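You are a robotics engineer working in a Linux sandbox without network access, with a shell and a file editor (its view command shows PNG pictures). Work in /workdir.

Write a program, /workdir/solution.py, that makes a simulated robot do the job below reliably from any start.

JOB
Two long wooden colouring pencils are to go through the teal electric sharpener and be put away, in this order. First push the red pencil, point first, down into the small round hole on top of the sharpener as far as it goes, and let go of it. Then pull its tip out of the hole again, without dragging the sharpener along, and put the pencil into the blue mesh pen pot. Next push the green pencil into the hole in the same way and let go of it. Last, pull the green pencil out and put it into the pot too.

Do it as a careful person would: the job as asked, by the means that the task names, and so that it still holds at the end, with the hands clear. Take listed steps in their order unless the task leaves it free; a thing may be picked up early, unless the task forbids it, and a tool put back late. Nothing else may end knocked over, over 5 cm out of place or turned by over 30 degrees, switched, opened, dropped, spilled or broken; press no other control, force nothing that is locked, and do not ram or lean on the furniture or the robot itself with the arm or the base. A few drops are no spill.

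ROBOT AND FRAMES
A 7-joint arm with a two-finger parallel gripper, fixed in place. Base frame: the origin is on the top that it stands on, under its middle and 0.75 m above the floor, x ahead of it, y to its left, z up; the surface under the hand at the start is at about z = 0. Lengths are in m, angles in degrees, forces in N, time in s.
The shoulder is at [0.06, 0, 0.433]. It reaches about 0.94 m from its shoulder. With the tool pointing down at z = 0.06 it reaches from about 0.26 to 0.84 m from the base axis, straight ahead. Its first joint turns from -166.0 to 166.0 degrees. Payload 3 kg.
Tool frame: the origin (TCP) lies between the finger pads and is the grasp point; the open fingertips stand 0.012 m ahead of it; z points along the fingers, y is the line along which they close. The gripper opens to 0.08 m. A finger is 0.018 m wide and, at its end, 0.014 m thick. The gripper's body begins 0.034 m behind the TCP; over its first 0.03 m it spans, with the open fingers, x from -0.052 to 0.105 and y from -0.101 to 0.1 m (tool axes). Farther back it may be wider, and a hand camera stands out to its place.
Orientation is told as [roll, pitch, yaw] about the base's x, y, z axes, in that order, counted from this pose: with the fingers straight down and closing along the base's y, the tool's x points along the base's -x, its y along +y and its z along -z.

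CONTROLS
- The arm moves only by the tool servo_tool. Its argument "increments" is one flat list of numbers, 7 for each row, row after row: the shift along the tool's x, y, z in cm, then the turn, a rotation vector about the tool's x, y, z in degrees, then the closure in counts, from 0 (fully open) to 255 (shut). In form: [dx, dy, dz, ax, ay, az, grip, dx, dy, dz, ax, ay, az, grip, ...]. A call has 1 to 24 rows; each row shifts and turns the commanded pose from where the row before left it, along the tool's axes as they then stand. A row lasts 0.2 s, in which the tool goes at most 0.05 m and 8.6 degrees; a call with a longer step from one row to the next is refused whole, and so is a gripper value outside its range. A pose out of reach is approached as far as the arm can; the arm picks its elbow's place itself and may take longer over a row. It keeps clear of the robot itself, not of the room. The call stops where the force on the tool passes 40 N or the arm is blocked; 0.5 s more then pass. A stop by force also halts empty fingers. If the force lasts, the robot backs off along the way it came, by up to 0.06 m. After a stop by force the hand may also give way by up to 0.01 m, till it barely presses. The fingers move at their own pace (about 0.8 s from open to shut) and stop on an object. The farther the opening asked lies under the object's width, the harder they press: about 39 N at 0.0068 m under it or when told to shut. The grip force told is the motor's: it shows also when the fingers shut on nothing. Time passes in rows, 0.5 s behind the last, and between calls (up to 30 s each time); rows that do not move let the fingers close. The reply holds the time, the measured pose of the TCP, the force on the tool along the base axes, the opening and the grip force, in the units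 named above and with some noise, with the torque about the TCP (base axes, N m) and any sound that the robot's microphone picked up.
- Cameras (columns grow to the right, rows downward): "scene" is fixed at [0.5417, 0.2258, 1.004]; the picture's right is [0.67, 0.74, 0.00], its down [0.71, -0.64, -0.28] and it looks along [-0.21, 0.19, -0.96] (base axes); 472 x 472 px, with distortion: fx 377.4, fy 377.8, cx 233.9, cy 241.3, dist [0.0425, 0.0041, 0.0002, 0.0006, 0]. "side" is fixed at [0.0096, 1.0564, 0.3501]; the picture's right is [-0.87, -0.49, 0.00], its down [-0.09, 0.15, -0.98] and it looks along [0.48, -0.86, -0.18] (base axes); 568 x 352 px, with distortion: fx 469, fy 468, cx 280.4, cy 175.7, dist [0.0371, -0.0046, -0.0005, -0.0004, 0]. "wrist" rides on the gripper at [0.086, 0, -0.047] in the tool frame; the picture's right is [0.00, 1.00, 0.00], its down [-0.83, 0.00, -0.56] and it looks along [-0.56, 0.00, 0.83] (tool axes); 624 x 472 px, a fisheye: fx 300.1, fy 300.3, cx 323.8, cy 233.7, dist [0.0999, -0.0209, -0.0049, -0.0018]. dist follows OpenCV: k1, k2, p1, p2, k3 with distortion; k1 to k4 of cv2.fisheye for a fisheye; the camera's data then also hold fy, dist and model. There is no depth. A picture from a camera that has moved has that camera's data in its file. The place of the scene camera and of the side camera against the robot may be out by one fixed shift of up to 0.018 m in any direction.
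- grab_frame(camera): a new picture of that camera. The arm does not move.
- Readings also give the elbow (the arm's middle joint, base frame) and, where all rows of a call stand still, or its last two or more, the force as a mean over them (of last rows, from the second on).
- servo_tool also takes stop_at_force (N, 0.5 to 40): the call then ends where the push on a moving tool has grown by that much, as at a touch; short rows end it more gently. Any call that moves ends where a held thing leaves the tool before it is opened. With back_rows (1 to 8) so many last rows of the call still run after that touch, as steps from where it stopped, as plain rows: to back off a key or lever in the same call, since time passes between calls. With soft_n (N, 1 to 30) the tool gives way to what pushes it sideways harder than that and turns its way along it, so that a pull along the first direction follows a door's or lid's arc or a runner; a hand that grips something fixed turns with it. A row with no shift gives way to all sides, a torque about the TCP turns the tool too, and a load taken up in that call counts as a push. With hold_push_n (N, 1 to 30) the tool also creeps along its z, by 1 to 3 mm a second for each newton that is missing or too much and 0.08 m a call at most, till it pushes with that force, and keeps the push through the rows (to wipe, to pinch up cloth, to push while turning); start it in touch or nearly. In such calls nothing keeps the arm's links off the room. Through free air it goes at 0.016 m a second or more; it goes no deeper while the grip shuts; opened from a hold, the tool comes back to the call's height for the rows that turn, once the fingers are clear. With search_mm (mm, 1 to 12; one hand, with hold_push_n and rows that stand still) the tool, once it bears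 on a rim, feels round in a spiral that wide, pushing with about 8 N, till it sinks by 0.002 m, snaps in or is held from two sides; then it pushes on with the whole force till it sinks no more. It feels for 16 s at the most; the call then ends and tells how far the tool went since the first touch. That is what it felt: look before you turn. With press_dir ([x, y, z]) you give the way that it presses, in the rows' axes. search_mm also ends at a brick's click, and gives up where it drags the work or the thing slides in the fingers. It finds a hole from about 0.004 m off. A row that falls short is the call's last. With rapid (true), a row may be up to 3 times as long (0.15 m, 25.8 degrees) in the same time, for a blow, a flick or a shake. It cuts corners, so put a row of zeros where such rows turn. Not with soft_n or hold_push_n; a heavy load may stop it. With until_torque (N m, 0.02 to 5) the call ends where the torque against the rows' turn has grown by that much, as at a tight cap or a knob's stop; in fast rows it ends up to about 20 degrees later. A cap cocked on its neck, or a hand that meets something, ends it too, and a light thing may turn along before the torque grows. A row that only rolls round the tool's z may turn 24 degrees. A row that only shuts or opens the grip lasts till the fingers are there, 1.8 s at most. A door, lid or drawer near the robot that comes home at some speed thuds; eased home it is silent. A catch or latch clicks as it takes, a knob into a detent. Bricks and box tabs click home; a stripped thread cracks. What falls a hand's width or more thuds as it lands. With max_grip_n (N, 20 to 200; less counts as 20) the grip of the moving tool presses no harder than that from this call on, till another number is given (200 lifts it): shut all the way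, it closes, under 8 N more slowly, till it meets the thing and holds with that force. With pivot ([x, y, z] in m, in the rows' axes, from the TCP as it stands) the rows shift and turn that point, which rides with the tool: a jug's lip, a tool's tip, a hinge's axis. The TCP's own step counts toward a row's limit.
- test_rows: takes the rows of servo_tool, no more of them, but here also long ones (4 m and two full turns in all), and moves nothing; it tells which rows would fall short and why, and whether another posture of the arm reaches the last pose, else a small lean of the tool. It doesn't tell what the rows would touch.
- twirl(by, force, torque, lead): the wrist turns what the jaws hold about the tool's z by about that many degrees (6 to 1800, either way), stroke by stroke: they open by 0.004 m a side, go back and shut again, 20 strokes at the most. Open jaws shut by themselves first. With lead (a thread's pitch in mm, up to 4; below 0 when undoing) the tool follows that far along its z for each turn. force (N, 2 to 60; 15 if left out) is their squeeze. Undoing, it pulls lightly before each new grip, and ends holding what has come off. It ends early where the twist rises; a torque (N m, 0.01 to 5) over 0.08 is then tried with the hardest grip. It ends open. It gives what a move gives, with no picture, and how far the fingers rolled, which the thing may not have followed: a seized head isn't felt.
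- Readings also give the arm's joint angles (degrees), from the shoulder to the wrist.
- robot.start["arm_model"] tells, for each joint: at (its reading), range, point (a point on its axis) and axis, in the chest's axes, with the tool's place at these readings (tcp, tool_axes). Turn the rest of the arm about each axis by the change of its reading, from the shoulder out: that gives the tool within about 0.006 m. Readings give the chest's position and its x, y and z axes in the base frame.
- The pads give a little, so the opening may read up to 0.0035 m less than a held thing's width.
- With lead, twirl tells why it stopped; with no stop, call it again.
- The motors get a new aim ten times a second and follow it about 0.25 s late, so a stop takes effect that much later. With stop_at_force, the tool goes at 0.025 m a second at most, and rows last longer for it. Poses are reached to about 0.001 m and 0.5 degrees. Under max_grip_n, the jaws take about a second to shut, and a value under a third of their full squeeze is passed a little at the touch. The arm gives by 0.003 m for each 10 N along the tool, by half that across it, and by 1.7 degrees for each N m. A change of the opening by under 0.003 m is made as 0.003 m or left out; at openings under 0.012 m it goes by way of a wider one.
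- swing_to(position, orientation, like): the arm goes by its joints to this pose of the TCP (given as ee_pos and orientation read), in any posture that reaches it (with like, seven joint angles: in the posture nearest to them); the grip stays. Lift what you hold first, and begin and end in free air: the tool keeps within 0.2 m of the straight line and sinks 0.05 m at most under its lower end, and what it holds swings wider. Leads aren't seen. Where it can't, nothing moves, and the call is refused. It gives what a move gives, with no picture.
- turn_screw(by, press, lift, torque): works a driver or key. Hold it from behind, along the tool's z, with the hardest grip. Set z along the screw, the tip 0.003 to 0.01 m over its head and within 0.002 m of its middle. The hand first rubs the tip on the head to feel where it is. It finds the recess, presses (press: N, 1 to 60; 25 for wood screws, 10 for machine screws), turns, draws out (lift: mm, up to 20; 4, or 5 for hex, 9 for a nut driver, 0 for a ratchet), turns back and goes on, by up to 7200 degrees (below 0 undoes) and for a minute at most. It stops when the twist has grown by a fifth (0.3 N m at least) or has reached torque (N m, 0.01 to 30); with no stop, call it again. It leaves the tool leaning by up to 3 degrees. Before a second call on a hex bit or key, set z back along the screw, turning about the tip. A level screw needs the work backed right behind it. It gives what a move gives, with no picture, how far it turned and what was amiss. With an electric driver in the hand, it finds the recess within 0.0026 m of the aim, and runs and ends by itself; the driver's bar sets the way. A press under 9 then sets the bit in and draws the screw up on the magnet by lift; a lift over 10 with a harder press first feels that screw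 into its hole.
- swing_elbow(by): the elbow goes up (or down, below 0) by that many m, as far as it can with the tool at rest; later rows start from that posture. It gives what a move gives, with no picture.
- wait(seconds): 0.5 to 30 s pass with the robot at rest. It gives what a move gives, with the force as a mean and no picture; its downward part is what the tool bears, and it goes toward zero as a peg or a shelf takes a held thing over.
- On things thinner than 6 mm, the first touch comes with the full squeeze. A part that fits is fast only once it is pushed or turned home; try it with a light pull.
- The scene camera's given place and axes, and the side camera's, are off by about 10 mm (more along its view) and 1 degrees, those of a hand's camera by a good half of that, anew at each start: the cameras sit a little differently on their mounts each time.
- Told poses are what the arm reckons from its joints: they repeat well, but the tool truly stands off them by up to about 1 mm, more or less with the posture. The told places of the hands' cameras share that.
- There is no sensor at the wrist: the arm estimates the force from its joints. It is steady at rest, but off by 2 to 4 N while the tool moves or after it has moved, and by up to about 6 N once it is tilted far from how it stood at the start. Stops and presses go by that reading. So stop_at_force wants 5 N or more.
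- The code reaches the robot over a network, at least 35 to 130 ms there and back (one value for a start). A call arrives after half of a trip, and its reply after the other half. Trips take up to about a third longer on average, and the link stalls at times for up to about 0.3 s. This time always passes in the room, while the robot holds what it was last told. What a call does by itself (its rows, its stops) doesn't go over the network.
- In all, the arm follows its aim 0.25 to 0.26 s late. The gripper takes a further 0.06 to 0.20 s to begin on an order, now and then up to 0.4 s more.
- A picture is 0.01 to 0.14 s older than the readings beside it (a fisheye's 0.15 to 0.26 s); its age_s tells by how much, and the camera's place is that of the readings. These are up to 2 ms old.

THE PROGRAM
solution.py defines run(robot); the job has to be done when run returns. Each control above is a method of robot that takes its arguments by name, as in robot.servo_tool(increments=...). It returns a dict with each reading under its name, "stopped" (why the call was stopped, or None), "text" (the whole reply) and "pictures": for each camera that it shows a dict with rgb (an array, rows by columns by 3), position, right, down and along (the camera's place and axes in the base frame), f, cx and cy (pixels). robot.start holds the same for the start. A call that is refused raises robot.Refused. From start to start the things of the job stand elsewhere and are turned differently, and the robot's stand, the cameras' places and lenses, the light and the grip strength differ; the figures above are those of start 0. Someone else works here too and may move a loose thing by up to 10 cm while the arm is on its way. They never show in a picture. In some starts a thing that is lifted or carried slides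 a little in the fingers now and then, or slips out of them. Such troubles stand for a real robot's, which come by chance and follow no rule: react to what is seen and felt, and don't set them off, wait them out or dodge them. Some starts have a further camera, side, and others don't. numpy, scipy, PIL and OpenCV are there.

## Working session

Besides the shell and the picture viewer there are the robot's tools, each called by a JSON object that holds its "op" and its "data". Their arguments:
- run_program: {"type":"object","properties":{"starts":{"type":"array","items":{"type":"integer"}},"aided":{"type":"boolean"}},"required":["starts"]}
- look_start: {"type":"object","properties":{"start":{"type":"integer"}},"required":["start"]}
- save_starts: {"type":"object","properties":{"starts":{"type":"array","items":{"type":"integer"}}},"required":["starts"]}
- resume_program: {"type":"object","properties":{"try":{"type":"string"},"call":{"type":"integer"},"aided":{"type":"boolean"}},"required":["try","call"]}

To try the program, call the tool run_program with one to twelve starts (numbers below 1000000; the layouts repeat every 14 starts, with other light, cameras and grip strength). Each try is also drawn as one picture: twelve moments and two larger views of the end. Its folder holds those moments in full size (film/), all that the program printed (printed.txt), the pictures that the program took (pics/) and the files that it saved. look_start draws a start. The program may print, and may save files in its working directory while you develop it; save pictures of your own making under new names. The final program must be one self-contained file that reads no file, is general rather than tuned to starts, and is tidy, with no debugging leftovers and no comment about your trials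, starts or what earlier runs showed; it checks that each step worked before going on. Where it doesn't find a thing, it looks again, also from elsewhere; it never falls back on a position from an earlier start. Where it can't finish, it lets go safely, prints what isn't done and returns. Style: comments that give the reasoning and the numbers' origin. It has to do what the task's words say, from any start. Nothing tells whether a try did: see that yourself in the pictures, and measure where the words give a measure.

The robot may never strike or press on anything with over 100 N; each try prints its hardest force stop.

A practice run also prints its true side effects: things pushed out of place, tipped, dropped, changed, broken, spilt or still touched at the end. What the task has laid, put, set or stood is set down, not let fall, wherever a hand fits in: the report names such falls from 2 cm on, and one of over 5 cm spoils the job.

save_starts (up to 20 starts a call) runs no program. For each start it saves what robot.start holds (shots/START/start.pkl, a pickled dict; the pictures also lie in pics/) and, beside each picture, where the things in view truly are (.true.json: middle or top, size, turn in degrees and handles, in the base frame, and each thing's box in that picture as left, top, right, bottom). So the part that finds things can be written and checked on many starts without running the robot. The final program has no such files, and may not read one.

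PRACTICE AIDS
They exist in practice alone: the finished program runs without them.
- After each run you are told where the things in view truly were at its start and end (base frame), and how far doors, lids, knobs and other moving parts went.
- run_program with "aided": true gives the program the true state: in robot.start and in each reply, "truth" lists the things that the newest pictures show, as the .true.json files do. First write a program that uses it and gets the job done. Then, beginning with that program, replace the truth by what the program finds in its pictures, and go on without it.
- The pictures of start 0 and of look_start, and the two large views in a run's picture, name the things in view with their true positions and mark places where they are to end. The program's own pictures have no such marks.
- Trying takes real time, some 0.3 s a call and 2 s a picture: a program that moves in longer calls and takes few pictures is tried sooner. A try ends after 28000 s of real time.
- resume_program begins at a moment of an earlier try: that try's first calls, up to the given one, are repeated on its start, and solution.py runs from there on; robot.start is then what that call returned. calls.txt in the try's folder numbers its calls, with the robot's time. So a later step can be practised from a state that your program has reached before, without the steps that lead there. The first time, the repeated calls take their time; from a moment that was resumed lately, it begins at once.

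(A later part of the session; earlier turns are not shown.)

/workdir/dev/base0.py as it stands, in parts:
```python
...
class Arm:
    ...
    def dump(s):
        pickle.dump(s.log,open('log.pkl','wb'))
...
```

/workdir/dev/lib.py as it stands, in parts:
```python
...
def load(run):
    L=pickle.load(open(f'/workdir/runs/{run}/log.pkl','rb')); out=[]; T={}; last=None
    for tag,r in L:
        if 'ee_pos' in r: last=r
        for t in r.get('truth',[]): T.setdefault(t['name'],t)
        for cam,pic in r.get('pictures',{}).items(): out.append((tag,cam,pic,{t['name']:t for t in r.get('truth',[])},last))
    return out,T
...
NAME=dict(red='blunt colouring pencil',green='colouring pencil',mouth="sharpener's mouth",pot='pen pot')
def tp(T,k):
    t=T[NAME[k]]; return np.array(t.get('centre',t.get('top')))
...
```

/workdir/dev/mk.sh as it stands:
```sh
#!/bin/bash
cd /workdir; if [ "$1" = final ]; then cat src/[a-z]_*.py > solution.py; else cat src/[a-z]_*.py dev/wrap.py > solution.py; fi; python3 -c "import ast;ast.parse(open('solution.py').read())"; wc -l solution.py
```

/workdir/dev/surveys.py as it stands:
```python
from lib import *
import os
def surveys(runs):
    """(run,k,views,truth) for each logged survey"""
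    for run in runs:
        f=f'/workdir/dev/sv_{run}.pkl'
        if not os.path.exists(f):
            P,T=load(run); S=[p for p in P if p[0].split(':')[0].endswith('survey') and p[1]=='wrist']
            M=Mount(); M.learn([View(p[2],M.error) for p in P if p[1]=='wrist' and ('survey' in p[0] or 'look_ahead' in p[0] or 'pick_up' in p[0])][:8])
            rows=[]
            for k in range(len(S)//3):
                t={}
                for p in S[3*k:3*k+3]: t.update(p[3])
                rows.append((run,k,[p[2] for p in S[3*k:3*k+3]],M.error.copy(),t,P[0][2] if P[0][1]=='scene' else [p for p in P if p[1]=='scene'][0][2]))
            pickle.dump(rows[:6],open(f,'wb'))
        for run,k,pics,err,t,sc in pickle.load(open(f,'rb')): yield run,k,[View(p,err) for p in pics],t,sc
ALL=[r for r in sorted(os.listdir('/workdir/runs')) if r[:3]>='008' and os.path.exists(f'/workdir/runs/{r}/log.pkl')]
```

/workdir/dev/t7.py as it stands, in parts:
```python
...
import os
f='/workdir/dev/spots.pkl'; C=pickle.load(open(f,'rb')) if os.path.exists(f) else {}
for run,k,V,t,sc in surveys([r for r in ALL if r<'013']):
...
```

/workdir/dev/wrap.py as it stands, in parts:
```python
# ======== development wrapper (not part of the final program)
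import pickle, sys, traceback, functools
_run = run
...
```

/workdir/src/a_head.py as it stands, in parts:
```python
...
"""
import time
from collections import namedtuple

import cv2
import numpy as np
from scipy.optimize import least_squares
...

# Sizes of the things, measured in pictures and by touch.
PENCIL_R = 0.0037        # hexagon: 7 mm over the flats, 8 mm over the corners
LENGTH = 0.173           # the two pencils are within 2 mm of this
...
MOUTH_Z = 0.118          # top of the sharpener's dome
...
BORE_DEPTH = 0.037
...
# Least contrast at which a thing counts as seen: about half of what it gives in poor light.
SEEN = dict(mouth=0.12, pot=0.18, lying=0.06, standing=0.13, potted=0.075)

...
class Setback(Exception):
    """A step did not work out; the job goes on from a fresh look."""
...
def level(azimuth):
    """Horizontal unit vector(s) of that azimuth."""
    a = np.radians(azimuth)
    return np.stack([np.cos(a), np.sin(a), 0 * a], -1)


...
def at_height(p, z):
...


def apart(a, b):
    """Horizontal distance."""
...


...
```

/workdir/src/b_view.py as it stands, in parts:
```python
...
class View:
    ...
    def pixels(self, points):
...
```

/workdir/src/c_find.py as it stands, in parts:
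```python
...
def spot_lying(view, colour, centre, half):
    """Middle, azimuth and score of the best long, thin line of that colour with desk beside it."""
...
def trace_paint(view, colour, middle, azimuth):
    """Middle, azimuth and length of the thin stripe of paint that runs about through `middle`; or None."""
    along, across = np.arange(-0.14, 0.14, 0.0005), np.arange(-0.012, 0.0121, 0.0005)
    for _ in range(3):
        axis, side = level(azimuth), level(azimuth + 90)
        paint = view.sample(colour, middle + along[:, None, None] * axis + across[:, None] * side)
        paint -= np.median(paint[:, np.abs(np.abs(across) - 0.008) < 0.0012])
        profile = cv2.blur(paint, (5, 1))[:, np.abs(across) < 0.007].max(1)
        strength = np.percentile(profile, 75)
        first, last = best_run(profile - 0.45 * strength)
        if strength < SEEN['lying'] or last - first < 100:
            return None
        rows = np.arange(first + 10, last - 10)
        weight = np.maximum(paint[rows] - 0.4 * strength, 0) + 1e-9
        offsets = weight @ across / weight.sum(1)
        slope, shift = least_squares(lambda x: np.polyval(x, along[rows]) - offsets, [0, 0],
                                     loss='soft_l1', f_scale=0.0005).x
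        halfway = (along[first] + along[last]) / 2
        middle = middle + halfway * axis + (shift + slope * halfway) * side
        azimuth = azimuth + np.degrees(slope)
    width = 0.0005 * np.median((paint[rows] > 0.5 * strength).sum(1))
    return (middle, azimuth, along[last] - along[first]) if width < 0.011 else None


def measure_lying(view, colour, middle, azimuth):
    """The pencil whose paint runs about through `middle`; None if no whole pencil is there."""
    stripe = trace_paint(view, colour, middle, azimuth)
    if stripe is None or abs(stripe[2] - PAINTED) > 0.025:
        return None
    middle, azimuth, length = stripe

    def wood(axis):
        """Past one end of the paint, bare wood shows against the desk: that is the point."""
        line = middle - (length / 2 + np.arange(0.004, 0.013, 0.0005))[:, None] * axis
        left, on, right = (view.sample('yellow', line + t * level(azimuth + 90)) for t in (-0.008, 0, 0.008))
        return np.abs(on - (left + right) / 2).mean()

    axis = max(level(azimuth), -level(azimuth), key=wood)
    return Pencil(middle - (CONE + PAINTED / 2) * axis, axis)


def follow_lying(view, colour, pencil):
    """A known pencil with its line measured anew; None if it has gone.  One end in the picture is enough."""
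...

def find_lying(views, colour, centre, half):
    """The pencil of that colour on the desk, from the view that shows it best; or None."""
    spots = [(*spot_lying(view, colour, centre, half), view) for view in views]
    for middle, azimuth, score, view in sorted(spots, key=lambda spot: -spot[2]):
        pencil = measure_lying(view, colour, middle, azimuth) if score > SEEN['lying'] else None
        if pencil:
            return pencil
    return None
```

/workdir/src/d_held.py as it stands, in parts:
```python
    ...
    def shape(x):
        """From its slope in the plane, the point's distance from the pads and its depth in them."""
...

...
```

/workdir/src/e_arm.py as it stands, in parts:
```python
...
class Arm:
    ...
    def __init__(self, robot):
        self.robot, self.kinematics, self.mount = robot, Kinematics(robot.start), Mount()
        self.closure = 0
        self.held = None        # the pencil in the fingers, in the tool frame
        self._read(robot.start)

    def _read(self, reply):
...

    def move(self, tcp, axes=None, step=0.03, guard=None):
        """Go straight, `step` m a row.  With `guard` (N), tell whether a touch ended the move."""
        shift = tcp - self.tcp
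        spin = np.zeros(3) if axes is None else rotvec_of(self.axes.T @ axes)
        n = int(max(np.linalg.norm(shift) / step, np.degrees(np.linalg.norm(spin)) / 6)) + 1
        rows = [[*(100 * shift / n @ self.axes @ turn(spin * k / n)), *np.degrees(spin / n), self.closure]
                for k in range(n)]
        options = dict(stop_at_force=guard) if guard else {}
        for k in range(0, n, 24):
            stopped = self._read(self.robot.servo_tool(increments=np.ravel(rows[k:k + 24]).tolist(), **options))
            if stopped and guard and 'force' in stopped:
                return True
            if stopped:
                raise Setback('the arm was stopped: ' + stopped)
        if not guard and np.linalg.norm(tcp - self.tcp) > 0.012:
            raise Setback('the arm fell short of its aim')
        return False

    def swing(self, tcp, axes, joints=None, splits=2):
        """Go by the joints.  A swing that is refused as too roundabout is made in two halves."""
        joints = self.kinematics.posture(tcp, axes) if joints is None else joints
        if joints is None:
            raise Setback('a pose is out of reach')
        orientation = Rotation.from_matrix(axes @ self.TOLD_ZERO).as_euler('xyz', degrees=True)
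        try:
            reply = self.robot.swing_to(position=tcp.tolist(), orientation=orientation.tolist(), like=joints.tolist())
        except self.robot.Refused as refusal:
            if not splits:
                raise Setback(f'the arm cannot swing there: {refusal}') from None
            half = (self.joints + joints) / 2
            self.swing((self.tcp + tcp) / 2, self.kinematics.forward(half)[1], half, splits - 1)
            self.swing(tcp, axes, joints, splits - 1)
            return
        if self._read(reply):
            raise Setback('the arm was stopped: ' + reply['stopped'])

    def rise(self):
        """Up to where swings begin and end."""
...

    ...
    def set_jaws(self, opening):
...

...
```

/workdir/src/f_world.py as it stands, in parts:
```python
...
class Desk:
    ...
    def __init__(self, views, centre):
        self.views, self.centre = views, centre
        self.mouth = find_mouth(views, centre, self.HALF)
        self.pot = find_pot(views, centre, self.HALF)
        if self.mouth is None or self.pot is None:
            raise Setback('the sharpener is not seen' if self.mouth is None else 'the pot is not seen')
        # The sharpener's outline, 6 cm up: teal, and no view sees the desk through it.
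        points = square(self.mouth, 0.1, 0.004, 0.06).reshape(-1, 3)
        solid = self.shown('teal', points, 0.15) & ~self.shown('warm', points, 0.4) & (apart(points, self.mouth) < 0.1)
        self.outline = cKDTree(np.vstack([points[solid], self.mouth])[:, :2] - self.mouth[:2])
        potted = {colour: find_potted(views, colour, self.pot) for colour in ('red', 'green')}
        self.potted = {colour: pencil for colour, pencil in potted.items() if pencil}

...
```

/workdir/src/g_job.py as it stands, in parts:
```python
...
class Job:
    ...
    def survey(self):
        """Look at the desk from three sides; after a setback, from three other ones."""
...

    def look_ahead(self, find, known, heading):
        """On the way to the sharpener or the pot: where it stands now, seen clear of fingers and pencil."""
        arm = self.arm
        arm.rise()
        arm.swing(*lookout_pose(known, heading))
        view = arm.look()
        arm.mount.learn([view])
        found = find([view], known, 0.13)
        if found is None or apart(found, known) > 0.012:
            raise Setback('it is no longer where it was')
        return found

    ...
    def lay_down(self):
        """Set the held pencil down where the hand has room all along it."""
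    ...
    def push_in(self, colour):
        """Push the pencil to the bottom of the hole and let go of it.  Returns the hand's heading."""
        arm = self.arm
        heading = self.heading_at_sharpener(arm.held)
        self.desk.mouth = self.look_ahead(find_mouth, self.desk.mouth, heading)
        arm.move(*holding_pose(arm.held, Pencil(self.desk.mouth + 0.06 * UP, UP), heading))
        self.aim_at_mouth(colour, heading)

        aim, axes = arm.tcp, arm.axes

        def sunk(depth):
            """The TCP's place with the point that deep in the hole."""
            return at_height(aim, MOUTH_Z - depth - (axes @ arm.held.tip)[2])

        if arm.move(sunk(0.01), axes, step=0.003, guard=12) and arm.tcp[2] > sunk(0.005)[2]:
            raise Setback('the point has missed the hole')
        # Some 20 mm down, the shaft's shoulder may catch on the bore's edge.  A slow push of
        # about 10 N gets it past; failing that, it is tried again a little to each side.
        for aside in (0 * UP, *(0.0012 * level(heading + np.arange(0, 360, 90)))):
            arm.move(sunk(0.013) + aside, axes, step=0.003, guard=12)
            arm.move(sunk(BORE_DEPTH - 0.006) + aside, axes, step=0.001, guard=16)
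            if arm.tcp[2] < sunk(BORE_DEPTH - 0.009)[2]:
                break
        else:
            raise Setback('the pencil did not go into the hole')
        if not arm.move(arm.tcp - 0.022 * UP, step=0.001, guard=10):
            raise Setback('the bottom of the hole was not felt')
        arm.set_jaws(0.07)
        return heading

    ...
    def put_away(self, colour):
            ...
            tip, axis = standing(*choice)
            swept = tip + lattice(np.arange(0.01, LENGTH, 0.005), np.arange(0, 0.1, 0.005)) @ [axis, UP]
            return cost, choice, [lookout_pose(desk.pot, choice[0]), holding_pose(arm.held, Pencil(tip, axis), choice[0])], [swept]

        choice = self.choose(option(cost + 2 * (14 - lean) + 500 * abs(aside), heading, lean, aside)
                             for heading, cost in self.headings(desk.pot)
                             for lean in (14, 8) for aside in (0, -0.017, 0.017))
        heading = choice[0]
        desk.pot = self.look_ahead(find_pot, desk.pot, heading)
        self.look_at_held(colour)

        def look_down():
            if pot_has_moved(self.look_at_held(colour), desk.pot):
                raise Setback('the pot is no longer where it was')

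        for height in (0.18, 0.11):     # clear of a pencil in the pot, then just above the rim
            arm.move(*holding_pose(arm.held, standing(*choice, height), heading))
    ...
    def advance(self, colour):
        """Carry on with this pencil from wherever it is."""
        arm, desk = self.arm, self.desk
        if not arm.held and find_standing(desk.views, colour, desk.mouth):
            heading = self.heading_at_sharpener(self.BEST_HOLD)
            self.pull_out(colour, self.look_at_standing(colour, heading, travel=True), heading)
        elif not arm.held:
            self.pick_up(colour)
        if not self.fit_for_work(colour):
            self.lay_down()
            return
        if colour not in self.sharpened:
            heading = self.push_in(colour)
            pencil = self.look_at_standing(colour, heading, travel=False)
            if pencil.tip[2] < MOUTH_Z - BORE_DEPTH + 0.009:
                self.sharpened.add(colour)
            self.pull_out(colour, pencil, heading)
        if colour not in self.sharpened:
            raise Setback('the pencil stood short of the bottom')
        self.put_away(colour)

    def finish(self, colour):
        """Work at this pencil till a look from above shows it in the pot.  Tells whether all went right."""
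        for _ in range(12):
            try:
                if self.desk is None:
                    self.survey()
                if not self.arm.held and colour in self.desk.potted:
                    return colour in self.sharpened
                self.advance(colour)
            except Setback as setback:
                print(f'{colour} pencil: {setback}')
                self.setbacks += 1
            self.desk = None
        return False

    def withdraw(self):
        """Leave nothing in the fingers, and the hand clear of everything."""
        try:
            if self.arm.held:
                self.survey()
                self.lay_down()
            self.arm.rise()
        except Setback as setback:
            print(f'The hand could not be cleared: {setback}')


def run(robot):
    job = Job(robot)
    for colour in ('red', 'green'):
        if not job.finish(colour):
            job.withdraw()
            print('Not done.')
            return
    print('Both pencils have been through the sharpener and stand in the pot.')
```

```bash
cd /workdir && python3 - <<'E'
p='src/c_find.py'; s=open(p).read()
s=s.replace('''    middle, azimuth, length = stripe

    def wood(axis):''','''    middle, azimuth, length = stripe
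    ends = view.pixels(middle + np.outer([-1, 1], (length / 2 + 0.013) * level(azimuth)))
    if (ends < 0).any() or (ends > view.rgb.shape[1::-1]).any():
        return None

    def wood(axis):''')
old=s[s.index('def find_lying'):]
new='''def find_lying(views, colour, centre, half):
    """The pencil of that colour on the desk, from the view that shows it best; or None.

    A second view has to show it in the same place, which it would not if it stood up from the desk.
    """
    spots = [(*spot_lying(view, colour, centre, half), view) for view in views]
    for middle, azimuth, score, view in sorted(spots, key=lambda spot: -spot[2]):
        pencil = measure_lying(view, colour, middle, azimuth) if score > SEEN['lying'] else None
        others = [follow_lying(other, colour, pencil) for other in views if pencil and other is not view]
        if any(other and apart(other.tip, pencil.tip) < 0.008 for other in others):
            return pencil
    return None


'''
s=s.replace(old,new)
s=s.replace("if strength < SEEN['lying'] or","if strength < SEEN['paint'] or")
open(p,'w').write(s)
p='src/a_head.py'; s=open(p).read()
s=s.replace("lying=0.06,","lying=0.11, paint=0.06,"); open(p,'w').write(s)
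E
cd dev; cat > t8.py <<'E'
from surveys import *
import lib
f='/workdir/dev/spots.pkl'; C=pickle.load(open(f,'rb')); real=spot_lying; n=0
for run,k,V,t,sc in surveys([r for r in ALL if r<'013']):
    for c in ('red','green'):
        if NAME[c] not in t: continue
        lying=tp(t,c)[2]<.01
        if (run,k,c) not in C: C[run,k,c]=[real(v,c,np.array([.46,.3,0]),.45) for v in V]
        lib.spot_lying=lambda v,*a: C[run,k,c][V.index(v)]
        p=find_lying(V,c,None,None); n+=1
        if bool(p)!=lying or (p and apart(p.tip+LENGTH/2*p.axis,tp(t,c))>.006): print(run,k,c,p,tp(t,c),[round(x[2],2) for x in C[run,k,c]])
print(n); pickle.dump(C,open(f,'wb'))
E
time python3 t8.py; cd ..; dev/mk.sh
```

```text
144
1213 solution.py
real	1m52.339s
user	2m30.625s
sys	0m8.920s
```

{"op": "run_program", "data": {"starts": [8,10,11,12,13,16], "aided": true}}

```text
start 8: the program ran to its end; ended at 268 s after 173 calls; force stops 0; side effects: none; picture: runs/015_start8/film.png
truly, at the start (base frame, m): blunt colouring pencil middle [0.604, 0.4, 0.004], turned -135.0 degrees; sharpener's mouth top [0.77, 0.094, 0.08], turned -67.0 degrees; pen pot middle [0.495, 0.562, 0.049], turned -140.0 degrees; colouring pencil middle [0.292, 0.345, 0.004], turned -135.0 degrees; felt pen middle [0.333, 0.171, 0.006], turned -48.0 degrees; wine felt pen middle [0.341, 0.16, 0.006], turned 42.0 degrees; felt pen middle [0.352, 0.151, 0.006], turned -48.0 degrees; felt pen middle [0.362, 0.142, 0.006], turned -48.0 degrees; felt pen cap middle [0.29, 0.133, 0.006], turned -48.0 degrees; wine felt pen cap middle [0.299, 0.122, 0.006], turned 42.0 degrees; felt pen middle [0.372, 0.13, 0.006], turned -48.0 degrees; felt pen cap middle [0.309, 0.113, 0.006], turned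 -48.0 degrees; lime felt pen middle [0.381, 0.12, 0.006], turned -49.0 degrees; felt pen cap middle [0.319, 0.104, 0.006], turned -48.0 degrees; felt pen cap middle [0.427, 0.142, 0.006], turned -49.0 degrees; felt pen cap middle [0.329, 0.092, 0.006], turned -48.0 degrees
truly, at the end (base frame, m): blunt colouring pencil middle [0.494, 0.576, 0.074], turned 37.0 degrees; sharpener's mouth top [0.77, 0.094, 0.08], turned -67.0 degrees; pen pot middle [0.495, 0.561, 0.049], turned -140.0 degrees; colouring pencil middle [0.485, 0.574, 0.076], turned 21.0 degrees; left lamp head middle [0.694, -0.045, 0.332], turned to 0.0 degrees (shut 0.0, open -35.0)
truly, parts that move: left lamp head turns from 0 (shut) to -35 (open) degrees: 0 at the start, 0 to 0 on the way, 0 at the end; left table drawer slides from 0 (shut) to 320 (open) mm: 0 at the start, 0 to 0 on the way, 0 at the end; left lamp switch turns from -12 (shut) to 12 (open) degrees: 12 at the start, 12 to 12 on the way, 12 at the end
Both pencils have been through the sharpener and stand in the pot.
 calls 173

start 10: the program ran to its end; ended at 358 s after 216 calls; force stops 0; side effects: none; picture: runs/015_start10/film.png
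truly, at the start (base frame, m): blunt colouring pencil middle [0.604, 0.4, 0.004], turned -135.0 degrees; sharpener's mouth top [0.597, 0.278, 0.08], turned 40.0 degrees; pen pot middle [0.795, 0.339, 0.049], turned -139.0 degrees; colouring pencil middle [0.292, 0.345, 0.004], turned -135.0 degrees; felt pen middle [0.333, 0.171, 0.006], turned -48.0 degrees
truly, at the end (base frame, m): blunt colouring pencil middle [0.809, 0.338, 0.074], turned 130.0 degrees; sharpener's mouth top [0.597, 0.278, 0.08], turned 40.0 degrees; pen pot middle [0.795, 0.34, 0.049], turned -140.0 degrees; colouring pencil middle [0.805, 0.329, 0.075], turned 92.0 degrees; left lamp head middle [0.694, -0.045, 0.332], turned to 0.0 degrees (shut 0.0, open -35.0); electric pencil sharpener middle [0.586, 0.292, 0.059], turned 40.0 degrees; eraser middle [0.594, 0.106, 0.006], turned -110.0 degrees; shavings tray middle [0.606, 0.268, 0.027], turned 40.0 degrees
truly, parts that move: left lamp head turns from 0 (shut) to -35 (open) degrees: 0 at the start, 0 to 0 on the way, 0 at the end; left lamp switch turns from -12 (shut) to 12 (open) degrees: 12 at the start, 12 to 12 on the way, 12 at the end
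Both pencils have been through the sharpener and stand in the pot.
 calls 216

start 11: the program ran to its end; ended at 330 s after 209 calls; force stops 0; side effects: none; picture: runs/015_start11/film.png
truly, at the start (base frame, m): blunt colouring pencil middle [0.569, 0.365, 0.004], turned -135.0 degrees; sharpener's mouth top [0.553, 0.265, 0.08], turned -177.0 degrees; pen pot middle [0.558, 0.547, 0.049], turned 138.0 degrees; colouring pencil middle [0.256, 0.309, 0.004], turned -135.0 degrees; electric pencil sharpener middle [0.554, 0.247, 0.059], turned -177.0 degrees; shavings tray middle [0.552, 0.278, 0.027], turned -177.0 degrees; felt pen middle [0.297, 0.136, 0.006], turned -48.0 degrees; wine felt pen middle [0.306, 0.125, 0.006], turned 42.0 degrees; felt pen middle [0.317, 0.116, 0.006], turned -48.0 degrees; felt pen middle [0.327, 0.107, 0.006], turned -48.0 degrees
truly, at the end (base frame, m): blunt colouring pencil middle [0.554, 0.56, 0.074], turned 52.0 degrees; sharpener's mouth top [0.553, 0.265, 0.08], turned -177.0 degrees; pen pot middle [0.558, 0.547, 0.049], turned 138.0 degrees; colouring pencil middle [0.546, 0.559, 0.076], turned 25.0 degrees; left lamp head middle [0.658, -0.081, 0.332], turned to 0.0 degrees (shut 0.0, open -35.0); electric pencil sharpener middle [0.554, 0.247, 0.059], turned -177.0 degrees; shavings tray middle [0.552, 0.278, 0.027], turned -177.0 degrees
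truly, parts that move: left lamp head turns from 0 (shut) to -35 (open) degrees: 0 at the start, 0 to 0 on the way, 0 at the end; left table drawer slides from 0 (shut) to 320 (open) mm: 0 at the start, 0 to 0 on the way, 0 at the end
Both pencils have been through the sharpener and stand in the pot.
 calls 209

start 12: the program ran to its end; ended at 342 s after 219 calls; force stops 0; side effects: none; picture: runs/015_start12/film.png
truly, at the start (base frame, m): blunt colouring pencil middle [0.604, 0.329, 0.004], turned -135.0 degrees; sharpener's mouth top [0.578, 0.218, 0.08], turned -161.0 degrees; pen pot middle [0.533, 0.547, 0.049], turned 60.0 degrees; colouring pencil middle [0.292, 0.274, 0.004], turned -135.0 degrees; electric pencil sharpener middle [0.584, 0.201, 0.059], turned -161.0 degrees; left lamp head middle [0.694, -0.116, 0.332], turned to 0.0 degrees (shut 0.0, open -35.0); shavings tray middle [0.574, 0.23, 0.027], turned -161.0 degrees; felt pen cap middle [0.428, 0.071, 0.006], turned -49.0 degrees; felt pen middle [0.352, 0.081, 0.006], turned -48.0 degrees; felt pen middle [0.333, 0.101, 0.006], turned -48.0 degrees; wine felt pen middle [0.341, 0.09, 0.006], turned 42.0 degrees; felt pen middle [0.362, 0.071, 0.006], turned -48.0 degrees; felt pen middle [0.372, 0.059, 0.006], turned -48.0 degrees; lime felt pen middle [0.381, 0.049, 0.006], turned -49.0 degrees; forest felt pen middle [0.4, 0.029, 0.006], turned -49.0 degrees; sky felt pen middle [0.411, 0.021, 0.006], turned -49.0 degrees
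truly, at the end (base frame, m): blunt colouring pencil middle [0.536, 0.562, 0.074], turned -11.0 degrees; sharpener's mouth top [0.578, 0.218, 0.08], turned -161.0 degrees; pen pot middle [0.533, 0.547, 0.049], turned 60.0 degrees; colouring pencil middle [0.522, 0.56, 0.076], turned -87.0 degrees; electric pencil sharpener middle [0.584, 0.201, 0.059], turned -161.0 degrees; left lamp head middle [0.694, -0.116, 0.332], turned to 0.0 degrees (shut 0.0, open -35.0); shavings tray middle [0.574, 0.23, 0.027], turned -161.0 degrees
truly, parts that move: left lamp head turns from 0 (shut) to -35 (open) degrees: 0 at the start, 0 to 0 on the way, 0 at the end; left table drawer slides from 0 (shut) to 320 (open) mm: 0 at the start, 0 to 0 on the way, 0 at the end
Both pencils have been through the sharpener and stand in the pot.
 calls 219

start 13: the program ran to its end; ended at 323 s after 209 calls; force stops 0; side effects: none; picture: runs/015_start13/film.png
truly, at the start (base frame, m): blunt colouring pencil middle [0.604, 0.4, 0.004], turned -135.0 degrees; sharpener's mouth top [0.561, 0.254, 0.08], turned -1.0 degrees; pen pot middle [0.492, 0.6, 0.049], turned -59.0 degrees; colouring pencil middle [0.292, 0.345, 0.004], turned -135.0 degrees
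truly, at the end (base frame, m): blunt colouring pencil middle [0.482, 0.611, 0.074], turned 51.0 degrees; sharpener's mouth top [0.561, 0.254, 0.08], turned -1.0 degrees; pen pot middle [0.492, 0.6, 0.049], turned -59.0 degrees; colouring pencil middle [0.495, 0.616, 0.076], turned 156.0 degrees; electric pencil sharpener middle [0.561, 0.272, 0.059], turned -1.0 degrees; left lamp head middle [0.694, -0.045, 0.332], turned to 0.0 degrees (shut 0.0, open -35.0); shavings tray middle [0.561, 0.241, 0.027], turned -1.0 degrees
truly, parts that move: left lamp head turns from 0 (shut) to -35 (open) degrees: 0 at the start, 0 to 0 on the way, 0 at the end; left table drawer slides from 0 (shut) to 320 (open) mm: 0 at the start, 0 to 0 on the way, 0 at the end
Both pencils have been through the sharpener and stand in the pot.
 calls 209

start 16: the program ran to its end; ended at 304 s after 210 calls; force stops 0; side effects: none; picture: runs/015_start16/film.png
truly, at the start (base frame, m): blunt colouring pencil middle [0.604, 0.4, 0.004], turned -135.0 degrees; sharpener's mouth top [0.539, 0.198, 0.08], turned 58.0 degrees; pen pot middle [0.638, 0.607, 0.049], turned -89.0 degrees; colouring pencil middle [0.292, 0.345, 0.004], turned -135.0 degrees; felt pen middle [0.333, 0.171, 0.006], turned -48.0 degrees; electric pencil sharpener middle [0.524, 0.207, 0.059], turned 58.0 degrees; wine felt pen middle [0.341, 0.16, 0.006], turned 42.0 degrees; felt pen middle [0.352, 0.151, 0.006], turned -48.0 degrees; felt pen middle [0.362, 0.142, 0.006], turned -48.0 degrees; felt pen middle [0.372, 0.13, 0.006], turned -48.0 degrees; felt pen cap middle [0.29, 0.133, 0.006], turned -48.0 degrees; wine felt pen cap middle [0.299, 0.122, 0.006], turned 42.0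 degrees; lime felt pen middle [0.381, 0.12, 0.006], turned -49.0 degrees; felt pen cap middle [0.309, 0.113, 0.006], turned -48.0 degrees; felt pen cap middle [0.427, 0.142, 0.006], turned -49.0 degrees; felt pen cap middle [0.319, 0.104, 0.006], turned -48.0 degrees
truly, at the end (base frame, m): blunt colouring pencil middle [0.64, 0.622, 0.074], turned -19.0 degrees; sharpener's mouth top [0.539, 0.198, 0.08], turned 58.0 degrees; pen pot middle [0.638, 0.607, 0.049], turned -89.0 degrees; colouring pencil middle [0.624, 0.622, 0.077], turned -42.0 degrees; electric pencil sharpener middle [0.524, 0.207, 0.059], turned 58.0 degrees
truly, parts that move: left lamp head turns from 0 (shut) to -35 (open) degrees: 0 at the start, 0 to 0 on the way, 0 at the end
green pencil: the pencil stood short of the bottom
Both pencils have been through the sharpener and stand in the pot.
 calls 210
```

```bash
cd /workdir/dev && cat > depth.py <<'E'
from lib import *
import sys
for run in sys.argv[1:]:
    L=pickle.load(open(f'/workdir/runs/{run}/log.pkl','rb')); out=[]; k=0
    for i,(tag,r) in enumerate(L):
        if tag.endswith('look_at_standing:grab_frame'):
            k+=1
            if k%2: continue
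            for t in r['truth']:
                if 'colouring' in t['name'] and t['centre'][2]>.14: out.append('%d %s foot %.3f tilt %d'%(i,t['name'][:5],t['foot_top_z'][0],t['tilt']))
    print(run,out)
E
python3 depth.py $(ls ../runs | grep "^01[25]"); grep -v "^    > \(share\|mount\)" ../runs/015_start16/out.txt | cut -c1-170 | grep -B28 -A42 "stood short"
```

```text
012_start2 ['51 blunt foot 0.081 tilt 176', '125 colou foot 0.081 tilt 179']
012_start3 ['88 blunt foot 0.081 tilt 177', '168 colou foot 0.081 tilt 177']
012_start5 ['85 blunt foot 0.081 tilt 179', '159 colou foot 0.081 tilt 176']
012_start7 ['86 blunt foot 0.081 tilt 179', '160 colou foot 0.081 tilt 178']
012_start8 ['49 blunt foot 0.081 tilt 177', '140 colou foot 0.081 tilt 175']
012_start9 ['87 blunt foot 0.081 tilt 178', '177 colou foot 0.080 tilt 173']
015_start10 ['102 blunt foot 0.080 tilt 174', '179 colou foot 0.081 tilt 179']
015_start11 ['95 blunt foot 0.081 tilt 175', '172 colou foot 0.081 tilt 174']
015_start12 ['108 blunt foot 0.081 tilt 179', '182 colou foot 0.081 tilt 176']
015_start13 ['98 blunt foot 0.081 tilt 178', '172 colou foot 0.081 tilt 176']
015_start16 ['58 blunt foot 0.081 tilt 179', '132 colou foot 0.081 tilt 178', '173 colou foot 0.080 tilt 173']
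015_start8 ['62 blunt foot 0.081 tilt 177', '136 colou foot 0.081 tilt 179']
  110 pick_up:servo_tool 165.3 [0.3264, 0.309, 0.0336] [0.0, -11.7, 134.9] F [-0.8, 1.0, -1.4] w 0.007  
    > choose  -32.592 0.1s
  111 push_in/look_ahead:servo_tool 168.2 [0.3258, 0.3074, 0.3506] [-0.1, -11.6, 134.9] F [-0.8, 1.8, -0.1] w 0.007  
  112 push_in/look_ahead:swing_to 170.8 [0.387, 0.2222, 0.3496] [0.3, 54.2, 147.6] F [0.2, -1.6, -0.7] w 0.007  
    > find_mouth  [0.5384 0.1968 0.118 ] 0.0s
  115 push_in:servo_tool 173.8 [0.5296, 0.2018, 0.3154] [-1.9, 78.1, 145.7] F [0.1, -1.3, 0.9] w 0.007  
    > measure_held ['green'] P(-135.5 -1.0 34.0 | 0.985 0.000 -0.174) 0.0s
    > find_mouth  [0.5349 0.1991 0.118 ] 0.0s
  118 push_in/aim_at_mouth:servo_tool 176.1 [0.5267, 0.2042, 0.2731] [0.7, 80.0, 148.1] F [1.7, -2.1, 2.8] w 0.0061  
    > measure_held ['green'] P(-134.7 -0.2 32.8 | 0.986 0.000 -0.165) 0.0s
    > find_mouth  [0.5517 0.1888 0.118 ] 0.0s
  121 push_in:servo_tool 179.6 [0.5262, 0.204, 0.2467] [0.8, 79.9, 148.1] F [1.6, -0.1, 4.0] w 0.0061  
  122 push_in:servo_tool 180.5 [0.527, 0.204, 0.2427] [0.6, 79.9, 148.0] F [1.5, -1.2, 3.8] w 0.0061  
  123 push_in:servo_tool 184.7 [0.5274, 0.2035, 0.2259] [0.7, 79.9, 148.1] F [2.1, -1.5, 3.2] w 0.0061  
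  124 push_in:servo_tool 187.7 [0.528, 0.204, 0.2194] [0.9, 79.9, 148.2] F [0.5, -1.8, 5.9] w 0.0061 stopped in row 12: the force on the tool changed by as much as was as
  125 push_in:servo_tool 189.6 [0.5269, 0.2033, 0.2193] [1.1, 79.9, 148.4] F [3.3, -1.4, 2.8] w 0.0698  
  126 look_at_standing:servo_tool 190.5 [0.4937, 0.2253, 0.2193] [1.1, 79.9, 148.5] F [0.3, -1.3, 2.6] w 0.0698  
  127 look_at_standing:servo_tool 191.6 [0.5039, 0.2482, 0.2515] [0.0, 78.1, 147.5] F [2.0, -2.0, 0.6] w 0.0698  
  130 look_at_standing:servo_tool 193.7 [0.4767, 0.2058, 0.2514] [-0.4, 78.1, 147.2] F [1.9, -1.6, 2.5] w 0.0698  
    > find_mouth  [0.5357 0.1978 0.118 ] 0.0s
    > find_standing ['green'] P(536.0 197.1 90.0 | -0.018 0.046 0.999) 0.0s
  133 pull_out:servo_tool 195.8 [0.4974, 0.2257, 0.2373] [5.2, 80.2, 152.4] F [0.1, -2.6, 3.3] w 0.0698  
  134 pull_out:servo_tool 196.9 [0.5302, 0.2037, 0.23] [5.0, 80.1, 152.2] F [1.0, -0.9, 2.1] w 0.0698  
  135 pull_out:servo_tool 198.7 [0.53, 0.204, 0.2308] [6.5, 80.1, 153.8] F [1.6, -0.7, 2.9] w 0.0064  
  136 pull_out:servo_tool 202.2 [0.5287, 0.2064, 0.287] [7.1, 80.0, 154.4] F [2.0, -1.0, 0.6] w 0.0064  
    > measure_held ['green'] P(-141.4 -0.5 31.4 | 0.979 0.000 -0.203) 0.0s
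    > find_mouth  [0.5519 0.1753 0.118 ] 0.0s
  139 pull_out:servo_tool 205.1 [0.385, 0.2226, 0.3493] [-0.1, 54.4, 147.7] F [0.4, -1.1, 0.7] w 0.0064  
green pencil: the pencil stood short of the bottom
  140 survey:servo_tool 206.5 [0.3847, 0.222, 0.4512] [0.0, 54.3, 147.7] F [0.7, -1.2, 0.3] w 0.0064  
  141 survey:swing_to 209.2 [0.5405, 0.2987, 0.4501] [-0.2, -0.1, 173.8] F [-1.8, -0.3, -1.3] w 0.0064  
  144 survey:swing_to 213.6 [0.4606, 0.3573, 0.4498] [0.1, 40.1, 84.3] F [0.1, 1.2, 0.9] w 0.0064  
  147 survey:swing_to 217.5 [0.3725, 0.324, 0.4497] [0.1, 4.8, -10.6] F [-0.5, 0.0, 1.1] w 0.0064  
    > find_mouth  [0.5372 0.1966 0.118 ] 0.2s
    > find_pot  [0.6399 0.6096 0.    ] 0.3s
    > find_potted ['red'] P(648.9 578.1 4.0 | -0.113 0.566 0.817) 0.2s
    > find_potted ['green'] None 0.2s
    > choose  -17.607 0.1s
  150 push_in/look_ahead:swing_to 223.8 [0.3857, 0.1826, 0.3497] [-0.1, 53.9, 162.5] F [0.9, -1.4, 2.1] w 0.0064  
    > find_mouth  [0.5392 0.1963 0.118 ] 0.0s
  153 push_in:servo_tool 226.8 [0.5373, 0.1954, 0.3233] [-0.4, 78.6, 161.7] F [-0.2, -2.2, 0.6] w 0.0064  
    > measure_held ['green'] P(-136.8 -1.9 45.9 | 0.953 0.000 -0.302) 0.0s
    > find_mouth  [0.5349 0.1983 0.118 ] 0.0s
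  156 push_in/aim_at_mouth:servo_tool 228.9 [0.5318, 0.1967, 0.3224] [1.0, 72.3, 163.5] F [1.7, -1.3, 1.8] w 0.0064  
    > measure_held ['green'] P(-135.6 -1.7 49.4 | 0.945 0.000 -0.326) 0.0s
    > find_mouth  [0.5462 0.1828 0.118 ] 0.0s
  159 push_in/aim_at_mouth:servo_tool 231.4 [0.5324, 0.1975, 0.2768] [0.2, 70.8, 162.6] F [0.5, -3.6, 0.3] w 0.0064  
    > measure_held ['green'] P(-135.4 -1.9 49.6 | 0.945 0.000 -0.328) 0.0s
    > find_mouth  [0.5397 0.1901 0.118 ] 0.0s
  162 push_in:servo_tool 234.9 [0.5326, 0.1975, 0.2518] [0.1, 70.8, 162.6] F [0.8, -2.3, 1.6] w 0.0064  
  163 push_in:servo_tool 235.7 [0.5321, 0.1979, 0.2496] [0.0, 70.9, 162.5] F [0.6, -4.0, 4.1] w 0.0064  
  164 push_in:servo_tool 240.0 [0.5322, 0.198, 0.2332] [-0.9, 70.8, 161.5] F [2.0, -2.9, 7.1] w 0.0064  
  165 push_in:servo_tool 241.6 [0.5327, 0.1985, 0.2332] [-0.6, 70.7, 161.9] F [0.5, -1.6, 2.8] w 0.0064 stopped in row 5: the force on the tool changed by as much as was 
  166 push_in:servo_tool 243.3 [0.5318, 0.1976, 0.2329] [-0.8, 70.8, 161.7] F [1.2, -2.9, 1.3] w 0.0706  
  167 look_at_standing:servo_tool 244.3 [0.4931, 0.2097, 0.233] [-0.9, 70.8, 161.7] F [3.7, -2.1, -0.8] w 0.0706  
  168 look_at_standing:servo_tool 245.2 [0.4925, 0.2383, 0.2519] [1.6, 77.8, 163.9] F [2.2, -2.0, 1.8] w 0.0706  
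  171 look_at_standing:servo_tool 247.3 [0.4768, 0.1899, 0.2518] [-1.3, 78.1, 161.2] F [1.8, -2.5, 0.3] w 0.0706  
    > find_mouth  [0.5359 0.1971 0.118 ] 0.0s
    > find_standing ['green'] P(534.3 198.1 88.1 | 0.091 -0.059 0.994) 0.0s
  174 pull_out:servo_tool 249.5 [0.5091, 0.2032, 0.24] [-3.2, 71.9, 159.4] F [0.3, -3.7, 0.0] w 0.0706  
  175 pull_out:servo_tool 250.7 [0.5446, 0.1922, 0.2281] [-3.2, 72.0, 159.4] F [1.2, -2.8, 0.9] w 0.0706  
  176 pull_out:servo_tool 252.4 [0.5445, 0.1922, 0.2281] [-3.5, 72.0, 159.0] F [1.3, -2.1, 0.8] w 0.0064  
  177 pull_out:servo_tool 256.0 [0.5493, 0.1893, 0.2848] [-3.2, 71.9, 159.3] F [-0.5, -1.8, -0.8] w 0.0064  
    > measure_held ['green'] P(-138.1 0.3 29.7 | 0.982 0.000 -0.190) 0.0s
    > find_mouth  [0.5584 0.1776 0.118 ] 0.0s
  180 pull_out:servo_tool 258.9 [0.3841, 0.1834, 0.3495] [0.3, 53.9, 162.5] F [-0.3, -2.0, 1.4] w 0.0064  
    > choose  (86.432,14,0.017) 0.3s
  181 put_away/look_ahead:swing_to 264.6 [0.5711, 0.4739, 0.3502] [-0.2, 53.8, -93.6] F [-0.2, -0.3, -1.3] w 0.0064  
    > find_pot  [0.6379 0.6076 0.    ] 0.0s
    > measure_held ['green'] P(-136.2 0.5 37.5 | 0.970 0.000 -0.245) 0.0s
  186 put_away:servo_tool 268.7 [0.6227, 0.6338, 0.3231] [0.7, 62.0, -93.0] F [-0.4, -1.7, -1.7] w 0.0064  
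```

```bash
cd /workdir && python3 - <<'E'
p='src/g_job.py'; s=open(p).read()
s=s.replace('''            if pencil.tip[2] < MOUTH_Z - BORE_DEPTH + 0.009:
''','''            # Caught by its shoulder it would stand 19 mm higher; the pictures are good to some 8 mm.
            if pencil.tip[2] < MOUTH_Z - BORE_DEPTH + 0.013:
''')
s=s.replace('''    def look_ahead(self, find, known, heading):
        """On the way to the sharpener or the pot: where it stands now, seen clear of fingers and pencil."""
''','''    def look_ahead(self, name, find, known, heading):
        """On the way to the sharpener or the pot: where it stands now, seen clear of fingers and pencil."""
''')
s=s.replace("raise Setback('it is no longer where it was')","raise Setback(f'the {name} is no longer where it was')")
s=s.replace("self.look_ahead(find_mouth,","self.look_ahead('sharpener', find_mouth,").replace("self.look_ahead(find_pot,","self.look_ahead('pot', find_pot,")
old=s[s.index('    def finish('):]
new='''    def finish(self, colour):
        """Work at this pencil till a look from above shows it in the pot.  Tells whether it got there."""
        for _ in range(12):
            try:
                if self.desk is None:
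                    self.survey()
                if not self.arm.held and colour in self.desk.potted:
                    return True
                self.advance(colour)
            except Setback as setback:
                print(f'{colour} pencil: {setback}')
                self.setbacks += 1
            self.desk = None
            if self.arm.knocks > 1:     # something unseen is in the way: do not keep running into it
                break
        return False

    def withdraw(self):
        """Leave nothing in the fingers, and the hand clear of everything."""
        arm = self.arm
        with suppress(Setback):
            if arm.held:
                self.survey()
                self.lay_down()
        with suppress(Setback):
            if arm.held:        # no better place is known: down till it rests on something
                arm.move(at_height(arm.tcp, 0), step=0.005, guard=7)
                arm.set_jaws(self.PICK_OPENING)
        with suppress(Setback):
            arm.rise()


def run(robot):
    job = Job(robot)
    potted = list(takewhile(job.finish, COLOURS))
    job.withdraw()
    for colour in COLOURS:
        if colour not in job.sharpened:
            print(f'Not done: the {colour} pencil has not been through the sharpener.')
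        if colour not in potted:
            print(f'Not done: the {colour} pencil is not in the pot.')
    if job.sharpened == set(potted) == set(COLOURS):
        print('Both pencils have been through the sharpener and stand in the pot.')
'''
s=s.replace(old,new); open(p,'w').write(s)
p='src/a_head.py'; s=open(p).read()
s=s.replace("import time\nfrom collections import namedtuple\n","from collections import namedtuple\nfrom contextlib import suppress\nfrom itertools import takewhile\n")
s=s.replace("# Sizes of the things","COLOURS = ('red', 'green')      # in the order of the job\n\n# Sizes of the things"); open(p,'w').write(s)
p='src/f_world.py'; s=open(p).read()
s=s.replace("for colour in ('red', 'green')}","for colour in COLOURS}"); open(p,'w').write(s)
p='src/e_arm.py'; s=open(p).read()
s=s.replace('''        self.closure = 0
        self.held = None ''','''        self.closure = self.knocks = 0
        self.held = None ''')
s=s.replace('''            if stopped:
                raise Setback('the arm was stopped: ' + stopped)
''','''            self._expect_no_stop(stopped)
''')
s=s.replace('''        if self._read(reply):
            raise Setback('the arm was stopped: ' + reply['stopped'])
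''','''        self._expect_no_stop(self._read(reply))
''')
s=s.replace('''    def move(self, tcp,''','''    def _expect_no_stop(self, stopped):
        if stopped:
            self.knocks += 'force' in stopped
            raise Setback('the arm was stopped: ' + stopped)

    def move(self, tcp,''')
open(p,'w').write(s)
p='dev/wrap.py'; s=open(p).read()
s=s.replace("import pickle, sys,","import time, pickle, sys,"); open(p,'w').write(s)
E
dev/mk.sh
```

```text
1229 solution.py
```

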